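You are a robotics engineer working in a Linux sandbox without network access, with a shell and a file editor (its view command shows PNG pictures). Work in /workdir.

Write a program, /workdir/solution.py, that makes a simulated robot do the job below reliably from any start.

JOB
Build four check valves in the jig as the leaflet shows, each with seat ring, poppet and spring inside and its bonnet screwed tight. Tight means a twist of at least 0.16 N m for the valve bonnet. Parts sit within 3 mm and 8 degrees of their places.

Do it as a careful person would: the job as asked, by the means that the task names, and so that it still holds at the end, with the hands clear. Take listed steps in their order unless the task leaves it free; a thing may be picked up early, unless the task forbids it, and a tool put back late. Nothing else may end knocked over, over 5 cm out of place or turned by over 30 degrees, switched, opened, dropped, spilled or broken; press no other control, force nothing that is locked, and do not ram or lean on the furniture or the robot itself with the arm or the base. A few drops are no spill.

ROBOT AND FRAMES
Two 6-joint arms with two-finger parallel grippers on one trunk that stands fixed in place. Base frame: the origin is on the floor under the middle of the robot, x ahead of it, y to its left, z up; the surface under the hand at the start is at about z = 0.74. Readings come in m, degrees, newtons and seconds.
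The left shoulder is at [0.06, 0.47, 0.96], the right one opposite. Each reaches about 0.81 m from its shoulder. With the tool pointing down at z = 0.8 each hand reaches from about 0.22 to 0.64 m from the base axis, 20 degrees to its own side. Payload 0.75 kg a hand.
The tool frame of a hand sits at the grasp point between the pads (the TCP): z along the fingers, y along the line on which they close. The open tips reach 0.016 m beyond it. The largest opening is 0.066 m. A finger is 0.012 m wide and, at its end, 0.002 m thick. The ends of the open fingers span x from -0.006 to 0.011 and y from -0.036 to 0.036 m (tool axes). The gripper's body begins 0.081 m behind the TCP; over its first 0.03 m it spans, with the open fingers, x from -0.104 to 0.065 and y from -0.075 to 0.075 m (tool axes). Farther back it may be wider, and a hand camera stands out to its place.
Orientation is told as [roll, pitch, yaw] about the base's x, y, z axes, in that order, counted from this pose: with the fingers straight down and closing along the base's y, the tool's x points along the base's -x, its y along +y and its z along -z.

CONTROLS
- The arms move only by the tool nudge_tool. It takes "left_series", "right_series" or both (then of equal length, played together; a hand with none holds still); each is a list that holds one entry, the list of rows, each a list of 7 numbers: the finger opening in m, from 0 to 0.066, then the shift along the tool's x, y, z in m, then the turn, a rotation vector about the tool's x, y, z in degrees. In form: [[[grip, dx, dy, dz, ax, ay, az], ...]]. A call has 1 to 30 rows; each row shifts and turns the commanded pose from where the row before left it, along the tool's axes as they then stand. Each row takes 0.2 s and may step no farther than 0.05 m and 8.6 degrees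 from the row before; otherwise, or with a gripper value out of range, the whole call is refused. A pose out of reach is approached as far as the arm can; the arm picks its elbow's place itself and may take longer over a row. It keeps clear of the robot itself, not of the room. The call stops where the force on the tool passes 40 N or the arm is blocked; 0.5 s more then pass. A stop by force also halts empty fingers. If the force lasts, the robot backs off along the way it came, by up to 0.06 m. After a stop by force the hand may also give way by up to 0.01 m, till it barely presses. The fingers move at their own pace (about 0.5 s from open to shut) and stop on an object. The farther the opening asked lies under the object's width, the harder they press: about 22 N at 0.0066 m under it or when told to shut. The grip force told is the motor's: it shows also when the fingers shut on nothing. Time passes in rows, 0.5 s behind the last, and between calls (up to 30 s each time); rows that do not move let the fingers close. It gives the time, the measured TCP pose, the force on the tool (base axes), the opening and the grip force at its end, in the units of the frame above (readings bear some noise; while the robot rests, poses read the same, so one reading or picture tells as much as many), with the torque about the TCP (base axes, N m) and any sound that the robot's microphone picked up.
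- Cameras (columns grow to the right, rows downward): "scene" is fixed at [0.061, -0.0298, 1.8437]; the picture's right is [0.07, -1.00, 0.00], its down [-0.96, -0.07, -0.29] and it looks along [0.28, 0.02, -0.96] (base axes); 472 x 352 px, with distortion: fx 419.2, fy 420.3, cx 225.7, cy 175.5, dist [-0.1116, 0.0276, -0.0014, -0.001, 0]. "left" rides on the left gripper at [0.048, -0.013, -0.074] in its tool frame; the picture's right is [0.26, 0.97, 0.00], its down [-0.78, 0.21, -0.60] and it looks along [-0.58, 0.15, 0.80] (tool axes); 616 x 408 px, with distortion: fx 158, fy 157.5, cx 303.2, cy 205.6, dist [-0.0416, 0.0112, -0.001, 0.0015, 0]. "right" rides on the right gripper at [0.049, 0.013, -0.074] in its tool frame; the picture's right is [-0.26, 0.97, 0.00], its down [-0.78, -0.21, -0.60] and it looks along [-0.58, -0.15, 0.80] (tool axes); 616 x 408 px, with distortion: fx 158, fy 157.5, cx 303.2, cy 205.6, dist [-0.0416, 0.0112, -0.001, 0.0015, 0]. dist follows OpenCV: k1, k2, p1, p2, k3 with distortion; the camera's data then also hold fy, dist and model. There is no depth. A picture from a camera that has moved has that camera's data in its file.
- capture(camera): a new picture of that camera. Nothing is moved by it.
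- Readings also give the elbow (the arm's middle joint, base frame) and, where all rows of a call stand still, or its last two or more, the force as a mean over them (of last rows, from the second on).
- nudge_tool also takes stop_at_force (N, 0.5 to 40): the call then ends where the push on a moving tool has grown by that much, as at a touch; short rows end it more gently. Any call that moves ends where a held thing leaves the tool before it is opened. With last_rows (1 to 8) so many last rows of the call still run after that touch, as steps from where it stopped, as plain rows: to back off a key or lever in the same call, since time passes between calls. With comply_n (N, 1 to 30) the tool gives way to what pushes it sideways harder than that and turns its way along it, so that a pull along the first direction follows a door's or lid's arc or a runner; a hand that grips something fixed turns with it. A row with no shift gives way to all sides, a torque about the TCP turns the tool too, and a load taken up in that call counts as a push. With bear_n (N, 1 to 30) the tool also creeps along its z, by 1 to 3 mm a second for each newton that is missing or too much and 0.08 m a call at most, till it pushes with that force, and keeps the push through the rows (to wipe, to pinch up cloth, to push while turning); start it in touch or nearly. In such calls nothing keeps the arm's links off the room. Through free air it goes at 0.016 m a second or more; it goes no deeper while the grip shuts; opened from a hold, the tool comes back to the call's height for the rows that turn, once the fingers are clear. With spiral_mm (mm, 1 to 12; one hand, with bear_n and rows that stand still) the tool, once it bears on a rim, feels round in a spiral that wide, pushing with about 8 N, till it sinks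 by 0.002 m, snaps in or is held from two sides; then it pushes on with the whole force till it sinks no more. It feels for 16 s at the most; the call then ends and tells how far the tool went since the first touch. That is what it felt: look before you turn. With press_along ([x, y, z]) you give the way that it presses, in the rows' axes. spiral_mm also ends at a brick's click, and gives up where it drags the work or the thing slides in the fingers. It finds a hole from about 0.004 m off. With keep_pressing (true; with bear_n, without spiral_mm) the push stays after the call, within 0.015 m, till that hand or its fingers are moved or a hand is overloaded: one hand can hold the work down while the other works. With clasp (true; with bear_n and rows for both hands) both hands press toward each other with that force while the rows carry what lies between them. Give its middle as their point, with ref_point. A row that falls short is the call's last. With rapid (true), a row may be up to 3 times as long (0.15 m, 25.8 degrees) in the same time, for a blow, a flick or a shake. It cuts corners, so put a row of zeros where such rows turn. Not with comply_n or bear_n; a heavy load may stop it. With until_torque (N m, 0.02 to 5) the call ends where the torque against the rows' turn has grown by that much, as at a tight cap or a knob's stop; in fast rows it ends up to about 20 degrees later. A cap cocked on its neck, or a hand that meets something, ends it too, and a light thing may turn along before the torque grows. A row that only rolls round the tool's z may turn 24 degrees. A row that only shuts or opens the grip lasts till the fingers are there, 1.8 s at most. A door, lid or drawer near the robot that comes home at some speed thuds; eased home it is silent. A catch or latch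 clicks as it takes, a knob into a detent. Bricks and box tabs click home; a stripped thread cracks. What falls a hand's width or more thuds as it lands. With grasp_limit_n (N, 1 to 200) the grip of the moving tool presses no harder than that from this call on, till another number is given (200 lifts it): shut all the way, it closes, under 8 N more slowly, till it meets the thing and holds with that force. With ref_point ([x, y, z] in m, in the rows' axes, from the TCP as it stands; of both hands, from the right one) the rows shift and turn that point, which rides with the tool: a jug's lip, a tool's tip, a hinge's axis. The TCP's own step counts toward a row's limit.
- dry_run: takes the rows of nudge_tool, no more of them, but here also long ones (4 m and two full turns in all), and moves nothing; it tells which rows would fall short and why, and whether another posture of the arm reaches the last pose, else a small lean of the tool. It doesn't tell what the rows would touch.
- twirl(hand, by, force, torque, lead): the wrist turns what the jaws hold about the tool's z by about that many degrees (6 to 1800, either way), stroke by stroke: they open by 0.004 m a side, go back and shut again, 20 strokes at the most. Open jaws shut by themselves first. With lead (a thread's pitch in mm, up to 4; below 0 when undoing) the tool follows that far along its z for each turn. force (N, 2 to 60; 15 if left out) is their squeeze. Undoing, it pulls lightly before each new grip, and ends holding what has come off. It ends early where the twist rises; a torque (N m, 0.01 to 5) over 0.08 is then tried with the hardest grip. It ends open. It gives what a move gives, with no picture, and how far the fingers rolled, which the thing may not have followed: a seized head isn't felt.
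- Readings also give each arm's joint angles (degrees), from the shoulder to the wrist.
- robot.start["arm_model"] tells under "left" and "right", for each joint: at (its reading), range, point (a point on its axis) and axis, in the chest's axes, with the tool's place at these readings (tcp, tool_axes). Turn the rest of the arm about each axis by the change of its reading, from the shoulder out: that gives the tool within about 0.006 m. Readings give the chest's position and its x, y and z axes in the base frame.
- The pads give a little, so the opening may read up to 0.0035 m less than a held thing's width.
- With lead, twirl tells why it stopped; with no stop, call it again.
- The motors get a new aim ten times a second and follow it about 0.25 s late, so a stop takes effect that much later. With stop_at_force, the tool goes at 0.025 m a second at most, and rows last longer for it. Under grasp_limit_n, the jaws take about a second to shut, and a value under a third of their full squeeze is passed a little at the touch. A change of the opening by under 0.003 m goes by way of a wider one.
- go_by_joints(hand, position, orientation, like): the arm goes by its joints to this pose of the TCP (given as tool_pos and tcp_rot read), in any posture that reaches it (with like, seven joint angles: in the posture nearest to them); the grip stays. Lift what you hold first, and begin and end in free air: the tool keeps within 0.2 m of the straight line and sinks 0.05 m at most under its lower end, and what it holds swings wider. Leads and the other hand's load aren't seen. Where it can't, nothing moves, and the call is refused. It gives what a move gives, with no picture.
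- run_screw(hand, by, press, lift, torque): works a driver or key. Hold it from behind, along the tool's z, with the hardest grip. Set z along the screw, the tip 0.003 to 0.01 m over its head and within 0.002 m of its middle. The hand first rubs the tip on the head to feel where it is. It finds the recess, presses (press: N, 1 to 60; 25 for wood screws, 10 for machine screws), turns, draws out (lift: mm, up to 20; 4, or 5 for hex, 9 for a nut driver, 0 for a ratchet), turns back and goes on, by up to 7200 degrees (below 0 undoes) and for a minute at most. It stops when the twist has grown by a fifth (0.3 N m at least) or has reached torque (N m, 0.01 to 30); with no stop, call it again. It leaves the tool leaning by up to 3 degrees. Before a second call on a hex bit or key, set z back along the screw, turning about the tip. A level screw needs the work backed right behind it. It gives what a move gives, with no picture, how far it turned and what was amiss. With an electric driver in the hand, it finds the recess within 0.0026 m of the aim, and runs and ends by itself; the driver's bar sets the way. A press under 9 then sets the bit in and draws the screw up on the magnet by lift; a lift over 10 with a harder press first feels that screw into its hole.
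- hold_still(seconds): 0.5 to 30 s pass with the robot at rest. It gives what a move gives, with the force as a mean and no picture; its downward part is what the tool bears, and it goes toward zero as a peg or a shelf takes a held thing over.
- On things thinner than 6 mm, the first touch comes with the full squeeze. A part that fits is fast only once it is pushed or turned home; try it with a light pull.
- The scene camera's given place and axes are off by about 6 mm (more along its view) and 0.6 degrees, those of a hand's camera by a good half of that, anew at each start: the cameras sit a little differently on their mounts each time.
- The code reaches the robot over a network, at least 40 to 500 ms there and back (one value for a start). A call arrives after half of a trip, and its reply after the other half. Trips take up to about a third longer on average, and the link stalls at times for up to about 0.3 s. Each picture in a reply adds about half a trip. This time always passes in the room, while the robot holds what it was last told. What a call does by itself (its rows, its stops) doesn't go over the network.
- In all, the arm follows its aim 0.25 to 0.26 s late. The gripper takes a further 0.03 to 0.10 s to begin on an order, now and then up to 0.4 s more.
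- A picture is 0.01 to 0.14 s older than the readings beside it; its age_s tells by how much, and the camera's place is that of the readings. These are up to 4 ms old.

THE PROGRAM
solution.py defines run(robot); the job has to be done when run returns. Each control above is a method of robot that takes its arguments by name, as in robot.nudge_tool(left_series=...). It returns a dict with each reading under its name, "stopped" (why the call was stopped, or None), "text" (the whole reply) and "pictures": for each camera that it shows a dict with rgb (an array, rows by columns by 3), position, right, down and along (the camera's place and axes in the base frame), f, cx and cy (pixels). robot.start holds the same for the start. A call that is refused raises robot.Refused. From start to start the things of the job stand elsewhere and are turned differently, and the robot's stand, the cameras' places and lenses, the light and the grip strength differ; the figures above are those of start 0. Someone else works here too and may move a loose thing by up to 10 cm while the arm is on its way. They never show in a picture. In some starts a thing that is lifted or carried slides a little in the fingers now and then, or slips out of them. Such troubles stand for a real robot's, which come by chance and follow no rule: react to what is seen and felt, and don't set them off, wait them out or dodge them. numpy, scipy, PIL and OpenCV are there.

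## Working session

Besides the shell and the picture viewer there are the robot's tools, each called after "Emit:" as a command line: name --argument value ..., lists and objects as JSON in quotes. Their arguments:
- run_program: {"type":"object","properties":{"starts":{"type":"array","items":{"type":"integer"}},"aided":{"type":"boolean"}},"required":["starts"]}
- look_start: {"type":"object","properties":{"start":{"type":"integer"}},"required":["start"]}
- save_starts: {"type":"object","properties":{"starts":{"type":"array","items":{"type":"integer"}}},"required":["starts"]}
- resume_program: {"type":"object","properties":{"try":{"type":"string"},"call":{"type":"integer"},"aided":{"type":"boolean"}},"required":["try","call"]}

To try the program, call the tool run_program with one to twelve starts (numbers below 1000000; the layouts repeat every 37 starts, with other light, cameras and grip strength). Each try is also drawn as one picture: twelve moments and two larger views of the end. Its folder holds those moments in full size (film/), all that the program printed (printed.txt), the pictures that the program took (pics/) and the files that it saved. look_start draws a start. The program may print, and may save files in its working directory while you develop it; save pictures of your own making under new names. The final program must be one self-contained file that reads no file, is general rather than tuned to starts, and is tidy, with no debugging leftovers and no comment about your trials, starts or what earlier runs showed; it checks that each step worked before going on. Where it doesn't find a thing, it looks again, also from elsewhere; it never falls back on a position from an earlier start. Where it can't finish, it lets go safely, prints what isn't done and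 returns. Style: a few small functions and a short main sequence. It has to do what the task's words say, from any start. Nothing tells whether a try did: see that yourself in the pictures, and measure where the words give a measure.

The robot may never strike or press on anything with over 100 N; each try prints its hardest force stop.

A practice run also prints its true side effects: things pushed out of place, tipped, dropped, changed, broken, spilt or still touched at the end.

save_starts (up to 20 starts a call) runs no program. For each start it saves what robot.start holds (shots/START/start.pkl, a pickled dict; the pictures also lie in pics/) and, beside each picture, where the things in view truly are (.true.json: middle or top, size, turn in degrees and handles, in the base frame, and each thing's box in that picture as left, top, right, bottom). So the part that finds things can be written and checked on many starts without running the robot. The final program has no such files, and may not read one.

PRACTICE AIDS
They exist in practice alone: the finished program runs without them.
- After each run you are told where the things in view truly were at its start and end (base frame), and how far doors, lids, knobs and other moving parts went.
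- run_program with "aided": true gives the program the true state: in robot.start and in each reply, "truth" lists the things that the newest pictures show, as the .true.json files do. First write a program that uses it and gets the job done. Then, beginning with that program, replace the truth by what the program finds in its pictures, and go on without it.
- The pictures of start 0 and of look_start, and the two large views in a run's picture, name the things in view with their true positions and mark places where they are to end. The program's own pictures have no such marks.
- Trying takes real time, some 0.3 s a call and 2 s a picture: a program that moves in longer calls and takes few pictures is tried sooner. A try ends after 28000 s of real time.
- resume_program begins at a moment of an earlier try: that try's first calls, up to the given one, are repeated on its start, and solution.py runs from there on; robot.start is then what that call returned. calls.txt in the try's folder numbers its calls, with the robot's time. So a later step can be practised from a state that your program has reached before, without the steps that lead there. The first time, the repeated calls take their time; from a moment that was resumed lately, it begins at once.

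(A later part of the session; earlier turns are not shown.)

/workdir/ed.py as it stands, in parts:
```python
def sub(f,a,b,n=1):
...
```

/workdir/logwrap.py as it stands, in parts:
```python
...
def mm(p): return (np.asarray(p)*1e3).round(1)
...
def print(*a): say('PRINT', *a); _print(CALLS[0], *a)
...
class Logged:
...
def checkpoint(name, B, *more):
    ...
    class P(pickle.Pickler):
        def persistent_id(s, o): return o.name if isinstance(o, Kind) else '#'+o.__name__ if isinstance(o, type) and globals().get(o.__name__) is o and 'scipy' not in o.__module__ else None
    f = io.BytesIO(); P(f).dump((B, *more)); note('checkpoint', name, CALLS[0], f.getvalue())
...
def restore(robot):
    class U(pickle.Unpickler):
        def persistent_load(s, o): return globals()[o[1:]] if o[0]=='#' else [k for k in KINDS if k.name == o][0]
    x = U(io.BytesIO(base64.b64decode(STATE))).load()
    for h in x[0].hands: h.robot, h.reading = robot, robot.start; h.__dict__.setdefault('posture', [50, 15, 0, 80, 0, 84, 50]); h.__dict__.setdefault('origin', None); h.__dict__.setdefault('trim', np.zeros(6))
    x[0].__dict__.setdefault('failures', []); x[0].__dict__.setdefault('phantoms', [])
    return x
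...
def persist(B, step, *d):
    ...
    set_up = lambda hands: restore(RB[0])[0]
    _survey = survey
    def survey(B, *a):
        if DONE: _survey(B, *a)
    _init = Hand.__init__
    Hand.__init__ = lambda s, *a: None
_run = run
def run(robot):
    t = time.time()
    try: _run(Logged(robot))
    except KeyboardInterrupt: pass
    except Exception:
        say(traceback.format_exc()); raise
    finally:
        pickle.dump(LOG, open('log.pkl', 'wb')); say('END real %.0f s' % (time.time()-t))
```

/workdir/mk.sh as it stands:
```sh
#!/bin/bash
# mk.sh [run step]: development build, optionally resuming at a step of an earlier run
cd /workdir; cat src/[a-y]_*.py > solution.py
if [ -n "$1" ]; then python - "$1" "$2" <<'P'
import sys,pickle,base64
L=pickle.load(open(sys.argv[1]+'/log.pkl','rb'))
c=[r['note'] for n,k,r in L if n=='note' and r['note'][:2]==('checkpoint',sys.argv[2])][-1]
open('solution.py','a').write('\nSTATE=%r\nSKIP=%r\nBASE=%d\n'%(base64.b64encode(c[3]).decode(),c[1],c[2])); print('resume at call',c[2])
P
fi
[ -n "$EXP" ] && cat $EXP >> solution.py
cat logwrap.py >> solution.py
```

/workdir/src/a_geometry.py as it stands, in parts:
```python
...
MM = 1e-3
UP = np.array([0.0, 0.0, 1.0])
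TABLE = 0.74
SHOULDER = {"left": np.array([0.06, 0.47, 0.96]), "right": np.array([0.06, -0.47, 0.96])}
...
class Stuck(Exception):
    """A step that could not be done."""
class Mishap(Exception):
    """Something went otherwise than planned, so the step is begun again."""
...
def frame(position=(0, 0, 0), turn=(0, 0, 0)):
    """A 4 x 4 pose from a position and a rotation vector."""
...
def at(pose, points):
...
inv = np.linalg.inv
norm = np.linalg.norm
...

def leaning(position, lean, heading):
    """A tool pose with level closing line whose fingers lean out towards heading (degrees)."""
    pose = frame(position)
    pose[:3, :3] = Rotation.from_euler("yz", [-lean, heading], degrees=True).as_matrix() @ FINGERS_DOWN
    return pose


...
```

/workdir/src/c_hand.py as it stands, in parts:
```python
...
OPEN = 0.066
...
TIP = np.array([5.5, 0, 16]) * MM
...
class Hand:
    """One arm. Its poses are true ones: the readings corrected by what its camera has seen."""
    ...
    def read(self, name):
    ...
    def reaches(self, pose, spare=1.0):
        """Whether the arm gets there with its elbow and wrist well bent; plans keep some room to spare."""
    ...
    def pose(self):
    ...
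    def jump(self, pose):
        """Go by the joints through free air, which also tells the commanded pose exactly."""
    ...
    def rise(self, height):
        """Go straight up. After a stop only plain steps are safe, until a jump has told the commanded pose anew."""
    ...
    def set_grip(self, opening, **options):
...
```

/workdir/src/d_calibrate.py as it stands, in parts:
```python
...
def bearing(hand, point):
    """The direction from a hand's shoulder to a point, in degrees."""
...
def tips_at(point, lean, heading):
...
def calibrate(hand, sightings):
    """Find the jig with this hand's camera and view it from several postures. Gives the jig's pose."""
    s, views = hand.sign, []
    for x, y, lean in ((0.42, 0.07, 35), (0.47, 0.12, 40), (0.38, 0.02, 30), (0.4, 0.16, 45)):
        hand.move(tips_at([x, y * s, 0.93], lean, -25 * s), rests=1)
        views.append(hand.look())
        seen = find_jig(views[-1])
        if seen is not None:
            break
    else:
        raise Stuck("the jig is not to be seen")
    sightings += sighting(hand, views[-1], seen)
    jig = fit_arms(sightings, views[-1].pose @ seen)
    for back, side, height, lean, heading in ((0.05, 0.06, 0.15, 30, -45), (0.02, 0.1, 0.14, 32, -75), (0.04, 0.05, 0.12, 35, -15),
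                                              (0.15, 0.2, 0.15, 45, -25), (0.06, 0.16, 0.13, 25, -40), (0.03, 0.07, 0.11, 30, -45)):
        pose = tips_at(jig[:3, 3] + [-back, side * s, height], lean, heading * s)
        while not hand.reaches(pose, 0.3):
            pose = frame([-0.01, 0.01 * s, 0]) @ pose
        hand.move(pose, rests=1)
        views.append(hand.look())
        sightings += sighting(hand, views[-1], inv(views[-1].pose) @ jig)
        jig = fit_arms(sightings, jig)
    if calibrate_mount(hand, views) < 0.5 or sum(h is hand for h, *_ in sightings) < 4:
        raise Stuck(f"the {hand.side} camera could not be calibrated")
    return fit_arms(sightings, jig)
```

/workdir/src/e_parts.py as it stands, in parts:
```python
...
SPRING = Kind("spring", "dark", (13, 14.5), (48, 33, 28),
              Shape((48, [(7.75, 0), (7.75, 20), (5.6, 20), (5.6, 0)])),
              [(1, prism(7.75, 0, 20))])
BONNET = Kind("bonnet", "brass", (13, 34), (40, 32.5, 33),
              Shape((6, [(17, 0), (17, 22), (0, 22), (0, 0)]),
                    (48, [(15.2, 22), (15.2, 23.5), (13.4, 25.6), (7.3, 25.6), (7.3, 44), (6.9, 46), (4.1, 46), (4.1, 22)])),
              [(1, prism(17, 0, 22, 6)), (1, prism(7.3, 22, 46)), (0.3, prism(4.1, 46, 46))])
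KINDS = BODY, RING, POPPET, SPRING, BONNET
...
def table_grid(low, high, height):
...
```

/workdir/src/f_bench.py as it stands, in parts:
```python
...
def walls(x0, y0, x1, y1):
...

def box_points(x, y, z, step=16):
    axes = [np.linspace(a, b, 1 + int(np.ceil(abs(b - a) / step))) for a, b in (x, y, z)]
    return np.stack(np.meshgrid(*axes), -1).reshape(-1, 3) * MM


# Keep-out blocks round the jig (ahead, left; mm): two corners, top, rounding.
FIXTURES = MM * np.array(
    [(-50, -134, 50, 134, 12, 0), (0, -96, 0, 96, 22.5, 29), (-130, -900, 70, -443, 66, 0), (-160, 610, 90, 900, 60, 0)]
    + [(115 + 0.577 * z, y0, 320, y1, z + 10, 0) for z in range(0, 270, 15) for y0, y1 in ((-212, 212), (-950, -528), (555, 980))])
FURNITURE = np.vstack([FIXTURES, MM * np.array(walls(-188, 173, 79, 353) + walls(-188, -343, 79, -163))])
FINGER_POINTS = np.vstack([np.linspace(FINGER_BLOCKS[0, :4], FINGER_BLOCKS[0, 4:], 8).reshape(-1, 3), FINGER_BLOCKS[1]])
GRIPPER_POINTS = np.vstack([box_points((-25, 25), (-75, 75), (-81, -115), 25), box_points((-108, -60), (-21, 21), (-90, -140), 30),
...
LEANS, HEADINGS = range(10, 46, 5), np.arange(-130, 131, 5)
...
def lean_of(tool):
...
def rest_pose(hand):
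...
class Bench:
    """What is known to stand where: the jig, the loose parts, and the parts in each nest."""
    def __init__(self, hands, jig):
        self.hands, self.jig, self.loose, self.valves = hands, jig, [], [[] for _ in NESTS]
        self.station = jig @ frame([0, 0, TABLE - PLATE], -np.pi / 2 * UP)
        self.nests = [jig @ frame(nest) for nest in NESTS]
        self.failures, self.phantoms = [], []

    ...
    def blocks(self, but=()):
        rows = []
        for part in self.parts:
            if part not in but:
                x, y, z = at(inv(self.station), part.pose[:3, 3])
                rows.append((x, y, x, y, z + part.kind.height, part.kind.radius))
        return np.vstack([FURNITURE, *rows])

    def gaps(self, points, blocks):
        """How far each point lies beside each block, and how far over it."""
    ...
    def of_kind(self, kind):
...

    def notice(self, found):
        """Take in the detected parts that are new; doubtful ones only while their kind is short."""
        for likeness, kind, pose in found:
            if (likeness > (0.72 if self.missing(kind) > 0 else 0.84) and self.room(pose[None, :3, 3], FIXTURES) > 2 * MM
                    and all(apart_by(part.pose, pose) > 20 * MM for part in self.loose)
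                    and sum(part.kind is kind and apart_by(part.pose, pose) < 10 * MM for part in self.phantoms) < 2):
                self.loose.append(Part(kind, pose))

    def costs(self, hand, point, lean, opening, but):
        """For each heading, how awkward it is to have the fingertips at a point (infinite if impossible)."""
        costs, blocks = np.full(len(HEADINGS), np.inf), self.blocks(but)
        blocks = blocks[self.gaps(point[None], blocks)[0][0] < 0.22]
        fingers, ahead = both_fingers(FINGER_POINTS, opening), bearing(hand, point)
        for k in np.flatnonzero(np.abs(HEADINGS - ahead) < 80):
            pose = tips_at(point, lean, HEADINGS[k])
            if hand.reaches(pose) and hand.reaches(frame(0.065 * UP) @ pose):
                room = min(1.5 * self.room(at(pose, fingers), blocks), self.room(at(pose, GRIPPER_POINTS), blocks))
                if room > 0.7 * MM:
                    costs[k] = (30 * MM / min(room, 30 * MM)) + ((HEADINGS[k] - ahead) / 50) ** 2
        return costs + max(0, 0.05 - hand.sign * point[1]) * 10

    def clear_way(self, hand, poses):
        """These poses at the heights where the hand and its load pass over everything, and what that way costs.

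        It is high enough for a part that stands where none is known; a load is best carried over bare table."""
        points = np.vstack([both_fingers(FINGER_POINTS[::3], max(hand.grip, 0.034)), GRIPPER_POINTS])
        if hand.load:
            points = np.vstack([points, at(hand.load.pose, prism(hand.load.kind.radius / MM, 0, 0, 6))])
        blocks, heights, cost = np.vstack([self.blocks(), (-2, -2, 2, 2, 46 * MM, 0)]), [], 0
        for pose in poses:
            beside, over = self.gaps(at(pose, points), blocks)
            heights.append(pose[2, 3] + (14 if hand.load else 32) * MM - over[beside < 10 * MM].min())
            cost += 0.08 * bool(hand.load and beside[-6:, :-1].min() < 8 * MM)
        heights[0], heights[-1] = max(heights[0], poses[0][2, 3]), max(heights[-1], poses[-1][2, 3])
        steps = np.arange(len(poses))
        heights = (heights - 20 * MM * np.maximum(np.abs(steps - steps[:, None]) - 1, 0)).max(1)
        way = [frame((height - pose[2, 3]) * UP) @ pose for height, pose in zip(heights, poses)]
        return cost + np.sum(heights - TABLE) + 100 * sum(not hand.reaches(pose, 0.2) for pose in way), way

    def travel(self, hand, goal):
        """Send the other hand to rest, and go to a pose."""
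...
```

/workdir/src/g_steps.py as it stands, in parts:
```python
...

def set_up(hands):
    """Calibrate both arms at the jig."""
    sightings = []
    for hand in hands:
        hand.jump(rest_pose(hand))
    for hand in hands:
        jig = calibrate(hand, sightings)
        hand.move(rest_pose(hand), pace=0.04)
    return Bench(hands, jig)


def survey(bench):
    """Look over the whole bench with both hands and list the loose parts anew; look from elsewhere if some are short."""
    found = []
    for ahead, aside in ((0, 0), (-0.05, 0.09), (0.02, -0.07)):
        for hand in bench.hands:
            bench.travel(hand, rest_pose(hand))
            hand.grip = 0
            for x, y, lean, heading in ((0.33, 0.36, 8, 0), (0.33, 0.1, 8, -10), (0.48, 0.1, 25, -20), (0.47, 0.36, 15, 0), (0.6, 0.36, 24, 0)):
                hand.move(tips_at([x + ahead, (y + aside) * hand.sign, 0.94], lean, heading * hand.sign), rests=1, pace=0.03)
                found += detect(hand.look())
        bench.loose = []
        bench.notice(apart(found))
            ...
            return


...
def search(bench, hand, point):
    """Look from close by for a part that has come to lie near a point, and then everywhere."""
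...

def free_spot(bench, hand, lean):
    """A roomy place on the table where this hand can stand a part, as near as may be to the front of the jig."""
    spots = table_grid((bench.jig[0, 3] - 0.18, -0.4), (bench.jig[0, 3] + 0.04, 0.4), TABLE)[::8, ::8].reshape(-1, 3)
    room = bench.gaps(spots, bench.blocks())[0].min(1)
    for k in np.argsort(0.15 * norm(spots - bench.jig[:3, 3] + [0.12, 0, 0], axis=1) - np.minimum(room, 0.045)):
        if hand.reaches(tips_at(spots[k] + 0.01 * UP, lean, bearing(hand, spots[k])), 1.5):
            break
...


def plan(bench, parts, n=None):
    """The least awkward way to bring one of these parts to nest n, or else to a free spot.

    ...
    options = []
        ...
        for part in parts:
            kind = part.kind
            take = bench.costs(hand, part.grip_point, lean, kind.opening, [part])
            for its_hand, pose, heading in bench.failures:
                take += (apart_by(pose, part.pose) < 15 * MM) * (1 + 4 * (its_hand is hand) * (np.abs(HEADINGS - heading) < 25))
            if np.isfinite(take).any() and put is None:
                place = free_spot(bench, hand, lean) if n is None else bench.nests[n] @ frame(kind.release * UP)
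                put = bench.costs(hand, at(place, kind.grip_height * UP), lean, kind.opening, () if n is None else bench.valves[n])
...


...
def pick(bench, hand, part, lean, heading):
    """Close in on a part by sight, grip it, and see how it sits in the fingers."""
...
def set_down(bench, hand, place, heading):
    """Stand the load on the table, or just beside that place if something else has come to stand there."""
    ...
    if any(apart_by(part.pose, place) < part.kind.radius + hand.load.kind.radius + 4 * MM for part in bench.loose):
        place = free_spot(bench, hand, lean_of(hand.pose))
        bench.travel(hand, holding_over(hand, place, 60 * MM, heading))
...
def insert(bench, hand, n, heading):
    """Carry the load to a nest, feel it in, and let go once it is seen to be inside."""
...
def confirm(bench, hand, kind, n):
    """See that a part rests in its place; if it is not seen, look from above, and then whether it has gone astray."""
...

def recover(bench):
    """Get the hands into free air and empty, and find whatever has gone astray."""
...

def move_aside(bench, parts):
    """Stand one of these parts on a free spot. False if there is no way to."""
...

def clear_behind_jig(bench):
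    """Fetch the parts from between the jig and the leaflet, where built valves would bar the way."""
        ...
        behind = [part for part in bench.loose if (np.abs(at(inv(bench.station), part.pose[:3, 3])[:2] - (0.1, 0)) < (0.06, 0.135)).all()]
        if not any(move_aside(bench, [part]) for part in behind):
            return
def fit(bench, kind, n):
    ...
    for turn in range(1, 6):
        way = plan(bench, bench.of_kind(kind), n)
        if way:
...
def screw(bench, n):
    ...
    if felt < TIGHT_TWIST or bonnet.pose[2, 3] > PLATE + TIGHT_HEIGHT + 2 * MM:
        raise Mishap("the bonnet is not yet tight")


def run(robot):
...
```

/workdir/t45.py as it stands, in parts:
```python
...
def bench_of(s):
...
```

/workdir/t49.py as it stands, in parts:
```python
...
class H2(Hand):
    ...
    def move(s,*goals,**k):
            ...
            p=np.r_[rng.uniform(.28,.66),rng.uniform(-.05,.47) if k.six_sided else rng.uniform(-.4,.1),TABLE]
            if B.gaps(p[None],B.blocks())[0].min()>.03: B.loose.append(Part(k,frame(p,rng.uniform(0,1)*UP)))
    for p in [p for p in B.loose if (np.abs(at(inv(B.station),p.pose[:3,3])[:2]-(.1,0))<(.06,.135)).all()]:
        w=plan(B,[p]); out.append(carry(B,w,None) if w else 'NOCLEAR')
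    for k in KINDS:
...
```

View /workdir/v/a.png

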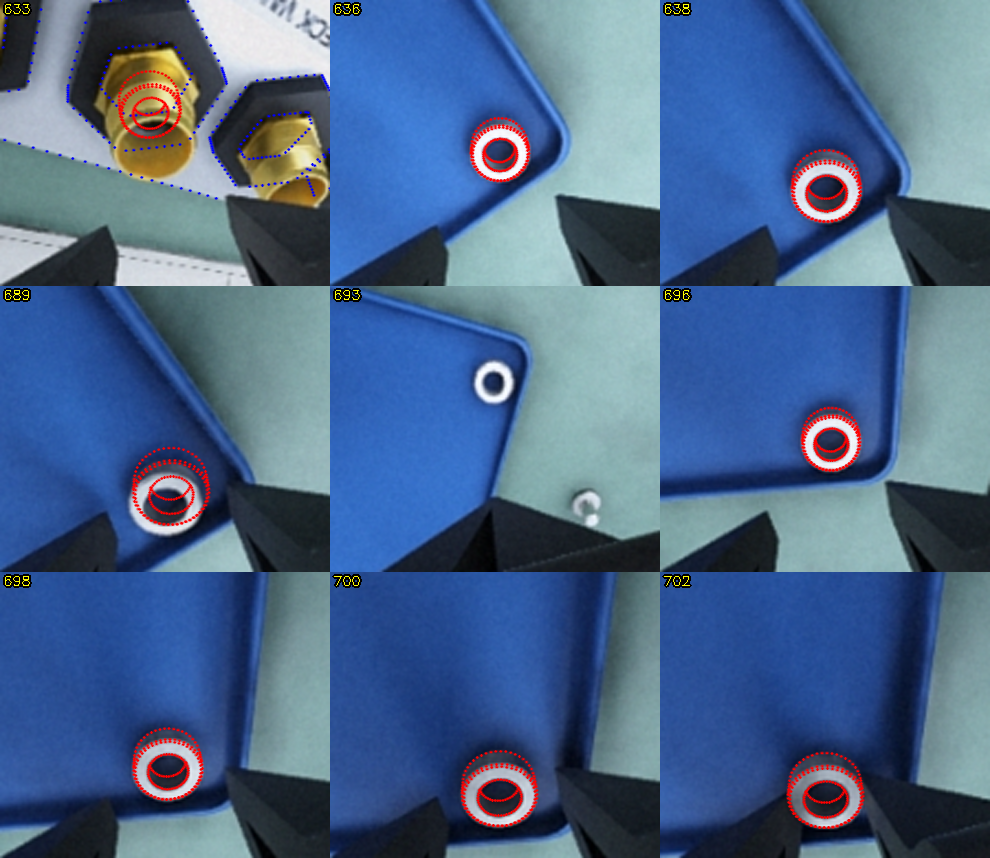

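```bash
cd /workdir && cat ed.py && python - <<'P'
from ed import *
f='src/f_bench.py'
sub(f,'''FURNITURE = np.vstack([FIXTURES, MM * np.array(walls(-188, 173, 79, 353) + walls(-188, -343, 79, -163))])
''','''TRAY_WALLS = MM * np.array(walls(-188, 173, 79, 353) + walls(-188, -343, 79, -163))
''')
sub(f,'return np.vstack([FURNITURE, *rows])','return np.vstack([FIXTURES, *rows])')
sub(f,'''                if room > 0.7 * MM:
''','''                if room > 0.7 * MM:
                    room = min(room, 2.5 * MM + self.room(at(pose, fingers), TRAY_WALLS))
''')
sub(f,'np.vstack([self.blocks(), (-2, -2, 2, 2, 46 * MM, 0)])','np.vstack([self.blocks(), TRAY_WALLS, (-2, -2, 2, 2, 46 * MM, 0)])')
sub(f,'''def box_points(x, y, z, step=16):
    axes = [np.linspace(a, b, 1 + int(np.ceil(abs(b - a) / step))) for a, b in (x, y, z)]
    return np.stack(np.meshgrid(*axes), -1).reshape(-1, 3) * MM


''','')
sub('src/a_geometry.py','''def leaning(''','''def box_points(x, y, z, step):
    """A grid of points in a box whose bounds are given in mm."""
    axes = [np.linspace(a, b, 1 + int(np.ceil(abs(b - a) / step))) for a, b in (x, y, z)]
    return np.stack(np.meshgrid(*axes), -1).reshape(-1, 3) * MM


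def leaning(''')
g='src/g_steps.py'
sub(g,'room = bench.gaps(spots, bench.blocks())[0].min(1)','room = bench.gaps(spots, np.vstack([bench.blocks(), TRAY_WALLS]))[0].min(1)')
sub(g,'''    kind = part.kind
    bench.failures.append((hand, part.pose, heading))
''','''    kind = part.kind
''')
s=open(g).read()
a=s.index('def move_aside'); b=s.index('def clear_behind_jig')
s=s[:a]+'''def bring(bench, parts, n=None):
    """Put one of these parts in valve n, or else on a free spot. False if there is no way to."""
    way = plan(bench, parts, n)
    if way:
        hand, part, lean, take, place, put = way
        bench.failures.append((hand, part.pose, take))
        pick(bench, hand, part, lean, take)
        if n is None:
            set_down(bench, hand, place, put)
        else:
            insert(bench, hand, n, put)
            confirm(bench, hand, part.kind, n)
        bench.failures.pop()
    return bool(way)


'''+s[b:]
s=s.replace('any(move_aside(bench, [part])','any(bring(bench, [part])')
a=s.index('        way = plan(bench, bench.of_kind(kind), n)'); b=s.index('            survey(bench)\n    raise Stuck(f"no')
s=s[:a]+'''        if bring(bench, bench.of_kind(kind), n):
            return
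        if turn == 3 or not bring(bench, bench.of_kind(kind)):
'''+s[b:]
a=s.index('def run(robot)')
s=s[:a]+'''# ---------------------------------------------------------------- the job

def build(bench):
    """Follow the leaflet: one kind of part after the other, each for all four valves."""
    persist(bench, survey)
    persist(bench, clear_behind_jig)
    for kind, n in itertools.product(KINDS, np.argsort([abs(nest[1, 3]) for nest in bench.nests])):
        persist(bench, fit, kind, n)
        if kind is BONNET:
            persist(bench, screw, n)


def park(bench):
    for hand in bench.hands:
        empty(bench, hand)
        bench.travel(hand, rest_pose(hand))


def run(robot):
    hands, bench = [Hand(robot, side) for side in SHOULDER], None
    try:
        bench = set_up(hands)
        build(bench)
    except Stuck as reason:
        print("stopped:", reason)
        print("not done:", bench.unfinished() if bench else "all four valves")
    try:
        if bench:
            persist(bench, park)
    except Stuck as reason:
        print("the hands could not be parked:", reason)
'''
a=s.index('def recover(bench)'); b=s.index('def persist')
s=s[:a]+'''def empty(bench, hand):
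    """Get a hand into free air, with its load stood back where it came from."""
    width = hand.read("gripper_width")
    if width < 4 * MM:
        hand.load = None
    elif hand.grip == 0 and not hand.load:
        hand.set_grip(min(OPEN, width + 14 * MM))
    if hand.adrift or hand.pose[2, 3] < TABLE + 0.1:
        hand.rise(0.03)
    if hand.load:
        set_down(bench, hand, *hand.origin)


def recover(bench):
    """Empty the hands, and find whatever has gone astray."""
    for hand in bench.hands:
        empty(bench, hand)
    hand = min(bench.hands, key=lambda hand: hand.pose[2, 3])
    search(bench, hand, at(hand.pose, TIP))


'''+s[b:]
a=s.index('def set_up'); b=s.index('def survey')
s=s[:a]+'''def set_up(hands):
    """Calibrate both arms at the jig."""
    for _ in range(3):
        sightings = []
        try:
            for hand in hands:
                hand.bend = np.zeros(9)
                hand.jump(rest_pose(hand))
            for hand in hands:
                jig = calibrate(hand, sightings)
                hand.move(rest_pose(hand), pace=0.04)
            return Bench(hands, jig)
        except Mishap as mishap:
            print("trying again:", mishap)
    raise Stuck("the arms could not be calibrated at the jig")


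'''+s[b:]
s=s.replace('''        raise Mishap("the bonnet is not yet tight")
''','''        raise Mishap("the bonnet is not yet tight")
    bench.tight.add(n)
''')
open(g,'w').write(s)
sub('src/d_calibrate.py','raise Stuck("the jig is not to be seen")','raise Mishap("the jig is not to be seen")')
sub('src/d_calibrate.py','raise Stuck(f"the {hand.side} camera','raise Mishap(f"the {hand.side} camera')
sub(f,'self.failures, self.phantoms = [], []','self.tight, self.failures, self.phantoms = set(), [], []')
sub(f,'''    def notice(''','''    def unfinished(self):
        lacks = [[kind.name for kind in KINDS[len(valve):]] + ["tightening"] for valve in self.valves]
        return "; ".join(f"valve {n + 1} from the right lacks {', '.join(lack)}" for n, lack in enumerate(lacks) if n not in self.tight)

    def notice(''')
sub('logwrap.py',"x[0].__dict__.setdefault('failures', []);","x[0].__dict__.setdefault('tight', set()); x[0].__dict__.setdefault('failures', []);")
P
sed -i 's/B.gaps(p\[None\],B.blocks())/B.gaps(p[None],np.vstack([B.blocks(),TRAY_WALLS]))/' t49.py
./mk.sh; (timeout 500 python t49.py 1 3 10 > o1.txt 2>&1 & timeout 500 python t49.py 4 9 11 > o2.txt 2>&1; wait; cat o1.txt o2.txt | cut -c1-700)
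```

```text
def sub(f,a,b,n=1):
    f='/workdir/src/'+f if not f.startswith('/') else f
    s=open(f).read(); assert a in s,(f,a); open(f,'w').write(s.replace(a,b,n))
def cut(f,a,b,new):
    """replace from the start of a up to (not including) b"""
    f='/workdir/src/'+f if not f.startswith('/') else f
    s=open(f).read(); i=s.index(a); j=s.index(b,i) if b else len(s); open(f,'w').write(s[:i]+new+s[j:])
Traceback (most recent call last):
  File "/workdir/t49.py", line 21, in <module>
    if B.gaps(p[None],np.vstack([B.blocks(),TRAY_WALLS]))[0].min()>.03: B.loose.append(Part(k,frame(p,rng.uniform(0,1)*UP)))
                                            ^^^^^^^^^^
NameError: name 'TRAY_WALLS' is not defined
Traceback (most recent call last):
  File "/workdir/t49.py", line 21, in <module>
    if B.gaps(p[None],np.vstack([B.blocks(),TRAY_WALLS]))[0].min()>.03: B.loose.append(Part(k,frame(p,rng.uniform(0,1)*UP)))
                                            ^^^^^^^^^^
NameError: name 'TRAY_WALLS' is not definedTraceback (most recent call last):
  File "<stdin>", line 3, in <module>
  File "/workdir/ed.py", line 3, in sub
    s=open(f).read(); assert a in s,(f,a); open(f,'w').write(s.replace(a,b,n))
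      ~~~~^^^
FileNotFoundError: [Errno 2] No such file or directory: '/workdir/src/src/f_bench.py'
```

```bash
cd /workdir && cat > ed.py <<'P'
import os
def _p(f):
    for c in (f,'/workdir/'+f,'/workdir/src/'+f):
        if os.path.exists(c): return c
    raise FileNotFoundError(f)
def sub(f,a,b,n=1):
    f=_p(f); s=open(f).read(); assert a in s,(f,a); open(f,'w').write(s.replace(a,b,n))
def cut(f,a,b,new):
    """replace from the start of a up to (not including) b"""
    f=_p(f); s=open(f).read(); i=s.index(a); j=s.index(b,i) if b else len(s); open(f,'w').write(s[:i]+new+s[j:])
P
cp -r src /tmp/src_026fix; python - <<'P'
from ed import *
f='src/f_bench.py'
sub(f,'''FURNITURE = np.vstack([FIXTURES, MM * np.array(walls(-188, 173, 79, 353) + walls(-188, -343, 79, -163))])
''','''TRAY_WALLS = MM * np.array(walls(-188, 173, 79, 353) + walls(-188, -343, 79, -163))
''')
sub(f,'return np.vstack([FURNITURE, *rows])','return np.vstack([FIXTURES, *rows])')
sub(f,'''                if room > 0.7 * MM:
''','''                if room > 0.7 * MM:
                    room = min(room, 2.5 * MM + self.room(at(pose, fingers), TRAY_WALLS))
''')
sub(f,'np.vstack([self.blocks(), (-2, -2, 2, 2, 46 * MM, 0)])','np.vstack([self.blocks(), TRAY_WALLS, (-2, -2, 2, 2, 46 * MM, 0)])')
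cut(f,'def box_points','# Keep-out','')
sub('src/a_geometry.py','''def leaning(''','''def box_points(x, y, z, step):
    """A grid of points in a box whose bounds are given in mm."""
    axes = [np.linspace(a, b, 1 + int(np.ceil(abs(b - a) / step))) for a, b in (x, y, z)]
    return np.stack(np.meshgrid(*axes), -1).reshape(-1, 3) * MM


def leaning(''')
g='src/g_steps.py'
sub(g,'room = bench.gaps(spots, bench.blocks())[0].min(1)','room = bench.gaps(spots, np.vstack([bench.blocks(), TRAY_WALLS]))[0].min(1)')
sub(g,'''    kind = part.kind
    bench.failures.append((hand, part.pose, heading))
''','''    kind = part.kind
''')
cut(g,'def move_aside','def clear_behind_jig','''def bring(bench, parts, n=None):
    """Put one of these parts in valve n, or else on a free spot. False if there is no way to."""
    way = plan(bench, parts, n)
    if way:
        hand, part, lean, take, place, put = way
        bench.failures.append((hand, part.pose, take))
        pick(bench, hand, part, lean, take)
        if n is None:
            set_down(bench, hand, place, put)
        else:
            insert(bench, hand, n, put)
            confirm(bench, hand, part.kind, n)
        bench.failures.pop()
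    return bool(way)


''')
sub(g,'any(move_aside(bench, [part])','any(bring(bench, [part])')
cut(g,'        way = plan(bench, bench.of_kind(kind), n)','            survey(bench)\n    raise Stuck(f"no','''        if bring(bench, bench.of_kind(kind), n):
            return
        if turn == 3 or not bring(bench, bench.of_kind(kind)):
''')
cut(g,'def run(robot)',None,'''# ---------------------------------------------------------------- the job

def build(bench):
    """Follow the leaflet: one kind of part after the other, each for all four valves."""
    persist(bench, survey)
    persist(bench, clear_behind_jig)
    for kind, n in itertools.product(KINDS, np.argsort([abs(nest[1, 3]) for nest in bench.nests])):
        persist(bench, fit, kind, n)
        if kind is BONNET:
            persist(bench, screw, n)


def park(bench):
    for hand in bench.hands:
        empty(bench, hand)
        bench.travel(hand, rest_pose(hand))


def run(robot):
    hands, bench = [Hand(robot, side) for side in SHOULDER], None
    try:
        bench = set_up(hands)
        build(bench)
    except Stuck as reason:
        print("stopped:", reason)
        print("not done:", bench.unfinished() if bench else "all four valves")
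    try:
        if bench:
            persist(bench, park)
    except Stuck as reason:
        print("the hands could not be parked:", reason)
''')
cut(g,'def recover(bench)','def persist','''def empty(bench, hand):
    """Get a hand into free air, with its load stood back where it came from."""
    width = hand.read("gripper_width")
    if width < 4 * MM:
        hand.load = None
    elif hand.grip == 0 and not hand.load:
        hand.set_grip(min(OPEN, width + 14 * MM))
    if hand.adrift or hand.pose[2, 3] < TABLE + 0.1:
        hand.rise(0.03)
    if hand.load:
        set_down(bench, hand, *hand.origin)


def recover(bench):
    """Empty the hands, and find whatever has gone astray."""
    for hand in bench.hands:
        empty(bench, hand)
    hand = min(bench.hands, key=lambda hand: hand.pose[2, 3])
    search(bench, hand, at(hand.pose, TIP))


''')
cut(g,'def set_up','def survey','''def set_up(hands):
    """Calibrate both arms at the jig."""
    for _ in range(3):
        sightings = []
        try:
            for hand in hands:
                hand.bend = np.zeros(9)
                hand.jump(rest_pose(hand))
            for hand in hands:
                jig = calibrate(hand, sightings)
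                hand.move(rest_pose(hand), pace=0.04)
            return Bench(hands, jig)
        except Mishap as mishap:
            print("trying again:", mishap)
    raise Stuck("the arms could not be calibrated at the jig")


''')
sub(g,'''        raise Mishap("the bonnet is not yet tight")
''','''        raise Mishap("the bonnet is not yet tight")
    bench.tight.add(n)
''')
sub('src/d_calibrate.py','raise Stuck("the jig is not to be seen")','raise Mishap("the jig is not to be seen")')
sub('src/d_calibrate.py','raise Stuck(f"the {hand.side} camera','raise Mishap(f"the {hand.side} camera')
sub(f,'self.failures, self.phantoms = [], []','self.tight, self.failures, self.phantoms = set(), [], []')
sub(f,'''    def notice(''','''    def unfinished(self):
        lacks = [[kind.name for kind in KINDS[len(valve):]] + ["tightening"] for valve in self.valves]
        return "; ".join(f"valve {n + 1} from the right lacks {', '.join(lack)}" for n, lack in enumerate(lacks) if n not in self.tight)

    def notice(''')
sub('logwrap.py',"x[0].__dict__.setdefault('failures', []);","x[0].__dict__.setdefault('tight', set()); x[0].__dict__.setdefault('failures', []);")
cut('logwrap.py',"    _survey = survey\n","    _init = Hand.__init__","")
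P
./mk.sh; (timeout 500 python t49.py 1 3 10 > o1.txt 2>&1 & timeout 500 python t49.py 4 9 11 > o2.txt 2>&1; wait; cat o1.txt o2.txt | cut -c1-700); python -m pyflakes solution.py 2>&1 | head
```

```text
1 [ 0.5318 -0.0592] 31 s bol30>[416. -80.](57) ser20>[432.  16.](57) bor20(57) bol20(57) bor10(57) bol10>[352.  16.](57) bor10(57) ser20(63) sel20(63) ser10(63) ser10(63) por20(63) pol20(63) por10(63) por30(63) spr20(71) spr35(71) spr10(71) spr20(71) bol35(71) Sr25/45 bol20(71) Sl25/-55 bol10>[416. -32.](57) bor10(71) Sr15/60 bol10>[416. -32.](57) bor10(71) Sr10/60
3 [0.5265 0.0435] 28 s por25>[362.  64.](57) NOCLEAR bol25(57) bor15(57) bol10(57) bol45(57) sel25(63) ser15(63) sel15(63) ser10>[410.  32.](57) sel10(63) pol25(63) por15(63) pol15(63) por10>[410.  32.](57) pol10(63) spl25(71) spr15(71) spr40(71) spr45>[426. 144.](71) spl10(71) bol25(71) Sl30/-50 bor35(71) Sr20/55 bol15(71) Sl20/-55 bol10(71) Sl10/-60
Traceback (most recent call last):
  File "/workdir/t49.py", line 27, in <module>
    w=plan(B,B.of_kind(k),n)
  File "/workdir/src/g_steps.py", line 79, in plan
    take = bench.costs(hand, part.grip_point, lean, kind.opening, [part])
  File "/workdir/src/f_bench.py", line 110, in costs
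    room = min(1.5 * self.room(at(pose, fingers), blocks), self.room(at(pose, GRIPPER_POINTS), blocks))
                     ~~~~~~~~~^^^^^^^^^^^^^^^^^^^^^^^^^^^
  File "/workdir/src/f_bench.py", line 81, in room
    return np.hypot(*np.maximum(self.gaps(points, blocks), 0)).min()
           ~~~~~~~~~~~~~~~~~~~~~~~~~~~~~~~~~~~~~~~~~~~~~~~~~~~~~~~^^
ValueError: zero-size array to reduction operation minimum which has no identity
4 [ 0.5374 -0.1187] 31 s bor15>[ 421. -112.](57) ser40>[421. 112.](57) bor25(57) bor10(57) bol10>[373. -16.](57) bor10(57) bol10>[373. -16.](57) bor10(57) ser25(62) ser15(62) ser30(62) ser10(62) por25(62) por15(63) por10(62) por10(62) spr25(71) spr15(71) spr30(71) spr10(71) bol35(71) Sr30/50 bol10>[389. -48.](57) bor15(71) Sr20/55 bol10>[389. -48.](57) bor10(71) Sr10/60 bol20>[405. -80.](57) bor10(71) Sr10/60
9 [0.5274 0.0417] 30 s bor40>[427. 128.](57) bol25>[427.  48.](57) bol25(59) bor15(57) bol10(57) bol10(57) sel25(63) ser15(62) sel25(62) ser20>[411. -16.](57) sel10(62) pol25(62) por15(63) pol15(62) pol45(71) spr30(71) spr15(71) spl15(71) spr10>[363.  32.](57) spl10(71) bol25(71) Sl30/-50 bol45(102) Sr20/55 bol15(71) Sl20/-55 bol10(71) Sl10/-60
11 [ 0.4736 -0.0115] 28 s ser15>[358.   0.](57) sel25>[ 358. -112.](57) bol10(57) bol25(63) bol10(57) bol40(63) sel15(63) ser10(63) sel10(63) ser25(63) por20(63) por10(63) por35(63) por10(63) spl15(71) spr10(71) spl10(71) spr10(71) bol15(71) Sl15/-50 bol25(102) Sr10/65 bol10(71) Sl10/-65 bol10>[358. -16.](57) bor10(71) Sr10/65
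python3.13: No module named pyflakes
```

```bash
cd /workdir && python - <<'P'
from ed import *
sub('f_bench.py',"np.hypot(*np.maximum(self.gaps(points, blocks), 0)).min()","np.hypot(*np.maximum(self.gaps(points, blocks), 0)).min(initial=1)")
sub('t49.py',"else 'NOCLEAR')","else 'NOCLEAR %s %s'%(p.kind.name,mm(at(inv(B.station),p.pose[:3,3]))))")
P
(timeout 500 python t49.py 3 10 2 > o1.txt 2>&1 & timeout 500 python t49.py 5 8 12 > o2.txt 2>&1; wait; cat o1.txt o2.txt | cut -c1-700)
```

```text
3 [0.5265 0.0435] 29 s por25>[362.  64.](57) NOCLEAR spring [ 88.  -61.3   3. ] bol25(57) bor15(57) bol10(57) bol45(57) sel25(63) ser15(63) sel15(63) ser10>[410.  32.](57) sel10(63) pol25(63) por15(63) pol15(63) por10>[410.  32.](57) pol10(63) spl25(71) spr15(71) spr40(71) spr45>[426. 144.](71) spl10(71) bol25(71) Sl30/-50 bor35(71) Sr20/55 bol15(71) Sl20/-55 bol10(71) Sl10/-60
10 [0.5284 0.0435] 28 s sel30>[428.  16.](57) ser40>[444.  96.](57) bol25(57) bor15(57) bol10(57) bol10(59) sel25(62) ser15(62) sel15(62) ser10>[428.  16.](57) sel10(62) por30(62) por15(62) pol20(62) pol30(62) spl25(71) spr15(71) spl25(71) spr35>[428.  48.](77) spl10(71) bol25(71) Sl30/-50 bol45(71) Sr25/55 bol15(71) Sl20/-55 bol10(71) Sl10/-60
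2 [ 0.4768 -0.0105] 35 s bol15>[361.   0.](57) por20>[313. -48.](57) bol10(60) bor10(57) bol10(57) bol40(63) sel15(63) ser10(71) ser35(63) ser10(63) por20(63) por10(63) por35(71) por10(63) spr20(71) spr10(71) spl10(71) spr10(71) bol15(71) Sl15/-50 bol25(102) Sr10/65 bol10(71) Sl10/-65 bol40(102) Sr10/65
5 [ 0.526  -0.0094] 29 s bol20(57) bol35(63) bol10(57) bol10>[410. -16.](57) bor10(57) sel20(63) ser20(63) sel10(63) ser10(63) por30(63) por20(63) por45(71) por10(63) spl20(71) spr20(71) spr45(71) spr10(71) bol20(71) Sl25/-50 bor20(71) Sr25/55 bol10(71) Sl15/-60 bor25(71) Sr10/65
8 [ 0.5756 -0.0055] 30 s bol30(57) bor30(57) bol20(57) bol35>[492.   0.](57) bor20(57) sel30(63) ser30(63) ser10>[444.   0.](57) sel20(63) ser20(63) pol30(63) por30(63) por15>[460.   0.](57) pol20(63) por20(63) spr40(71) spr30(71) spl30(71) spr20(71) bol30(71) Sl35/-40 bol10>[444.   0.](57) bor30(71) Sr35/45 bol20(71) Sl30/-50 bol10>[444.   0.](57) bor20(71) Sr25/50
12 [0.4758 0.0974] 35 s sel10>[312. 176.](57) bol15(57) bol10(57) bol10(57) bol10(57) sel15(63) sel10(62) sel10(63) sel15(62) pol20(62) por30(62) por45(62) por10>[296.  96.](57) pol10(62) spl15(71) spr30(71) spr45(71) spr25>[360. 112.](71) spl10(71) bol15(71) Sr20/50 bol10(71) Sl10/-65 bol10(71) Sl10/-65 bol10(71) Sl10/-60
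```

```bash
cd /workdir && cat > t55.py <<'P'
from t45 import *
B=bench_of(3)
for p in B.loose: print(p.kind.name, mm(at(inv(B.station),p.pose[:3,3])))
p=[p for p in B.loose if p.kind is SPRING and abs(at(inv(B.station),p.pose[:3,3])[0]-.088)<.003][0]
for h in B.hands:
  for lean in LEANS:
    t=B.costs(h,p.grip_point,lean,p.kind.opening,[p]); s=free_spot(B,h,lean); u=B.costs(h,at(s,p.kind.grip_height*UP),lean,p.kind.opening,())
    print(h.side,lean,t.min().round(1),HEADINGS[t.argmin()],mm(s[:2,3]),u.min().round(1))
P
python t55.py
```

```text
body [-114.5    2.6    3. ]
body [-104.3  -88.5    3. ]
body [-129.1  145.7    3. ]
body [235.9 251.3   3. ]
seat ring [-108.6   89.6    3. ]
seat ring [-190.5 -105.7    3. ]
seat ring [-215.4    4.6    3. ]
seat ring [ -13.  -381.4    3. ]
poppet [-161.8  -38.     3. ]
poppet [ 111.5 -426.5    3. ]
poppet [  79.3 -126.2    3. ]
poppet [-108.1 -281.5    7. ]
spring [-155.8   71.     3. ]
spring [-163.2 -290.     7. ]
spring [ 88.  -61.3   3. ]
spring [ -95.2 -179.6    7. ]
bonnet [ -5.7 292.6   7. ]
left 10 inf -130 [362.5  64. ] 1.1
left 15 inf -130 [362.5  64. ] 1.0
left 20 inf -130 [362.5  64. ] 1.0
left 25 inf -130 [442.5  96. ] 1.3
left 30 inf -130 [442.5   0. ] 2.0
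left 35 inf -130 [378.5 -80. ] 2.7
left 40 inf -130 [ 378.5 -160. ] 3.8
left 45 inf -130 [ 394.5 -160. ] 3.7
right 10 inf -130 [362.5  64. ] 3.3
right 15 inf -130 [362.5  64. ] 2.8
right 20 inf -130 [362.5  64. ] 2.6
right 25 inf -130 [362.5  64. ] 2.5
right 30 inf -130 [362.5  64. ] 2.5
right 35 inf -130 [442.5  96. ] 3.2
right 40 inf -130 [442.5  96. ] 4.4
right 45 2.7 55 [458.5 128. ] inf
```

```bash
cd /workdir && python - <<'P'
from ed import *
sub('g_steps.py',"        if hand.reaches(tips_at(spots[k] + 0.01 * UP, lean, bearing(hand, spots[k])), 1.5):",
"        if all(hand.reaches(tips_at(spots[k] + height * UP, lean, bearing(hand, spots[k])), 1.5) for height in (0.01, 0.085)):")
P
python t55.py | tail -16; ./mk.sh; python -c "import solution"; rm -f log.txt
```

```text
left 10 inf -130 [362.5  64. ] 1.1
left 15 inf -130 [362.5  64. ] 1.0
left 20 inf -130 [362.5  64. ] 1.0
left 25 inf -130 [442.5  96. ] 1.3
left 30 inf -130 [442.5   0. ] 2.0
left 35 inf -130 [378.5 -80. ] 2.7
left 40 inf -130 [ 378.5 -160. ] 3.8
left 45 inf -130 [ 394.5 -160. ] 3.7
right 10 inf -130 [362.5  48. ] 2.9
right 15 inf -130 [362.5  64. ] 2.8
right 20 inf -130 [362.5  64. ] 2.6
right 25 inf -130 [362.5  64. ] 2.5
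right 30 inf -130 [362.5  64. ] 2.5
right 35 inf -130 [442.5  96. ] 3.2
right 40 inf -130 [442.5  96. ] 4.4
right 45 2.7 55 [458.5 128. ] inf
```

```bash
cd /workdir && python - <<'P'
from ed import *
cut('g_steps.py','def free_spot','def plan(','''def free_spot(bench, hand, lean, kind):
    """A roomy place on the table where this hand can stand a part, as near as may be to the front of the jig."""
    spots = table_grid((bench.jig[0, 3] - 0.18, -0.4), (bench.jig[0, 3] + 0.04, 0.4), TABLE)[::8, ::8].reshape(-1, 3)
    room = bench.gaps(spots, np.vstack([bench.blocks(), TRAY_WALLS]))[0].min(1)
    for spot in spots[np.argsort(0.15 * norm(spots - bench.jig[:3, 3] + [0.12, 0, 0], axis=1) - np.minimum(room, 0.045))]:
        if (hand.reaches(tips_at(spot + 0.01 * UP, lean, bearing(hand, spot)), 1.5)
                and bench.costs(hand, spot + kind.grip_height * UP, lean, kind.opening, ()).min() < 8):
            break
    return frame(spot)


''')
sub('g_steps.py','free_spot(bench, hand, lean) if','free_spot(bench, hand, lean, kind) if')
sub('g_steps.py','free_spot(bench, hand, lean_of(hand.pose))','free_spot(bench, hand, lean_of(hand.pose), hand.load.kind)')
sub('t55.py','free_spot(B,h,lean)','free_spot(B,h,lean,p.kind)')
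P
time python t55.py | tail -16; ./mk.sh; python -c "import solution"; rm -f log.txt
```

```text
left 10 inf -130 [362.5  64. ] 1.1
left 15 inf -130 [362.5  64. ] 1.0
left 20 inf -130 [362.5  64. ] 1.0
left 25 inf -130 [442.5  96. ] 1.3
left 30 inf -130 [442.5   0. ] 2.0
left 35 inf -130 [378.5 -80. ] 2.7
left 40 inf -130 [ 378.5 -160. ] 3.8
left 45 inf -130 [ 394.5 -160. ] 3.7
right 10 inf -130 [362.5  64. ] 3.3
right 15 inf -130 [362.5  64. ] 2.8
right 20 inf -130 [362.5  64. ] 2.6
right 25 inf -130 [362.5  64. ] 2.5
right 30 inf -130 [362.5  64. ] 2.5
right 35 inf -130 [442.5  96. ] 3.2
right 40 inf -130 [442.5  96. ] 4.4
right 45 2.7 55 [362.5 176. ] 4.9
real	0m0.935s
user	0m1.081s
sys	0m0.052s
```

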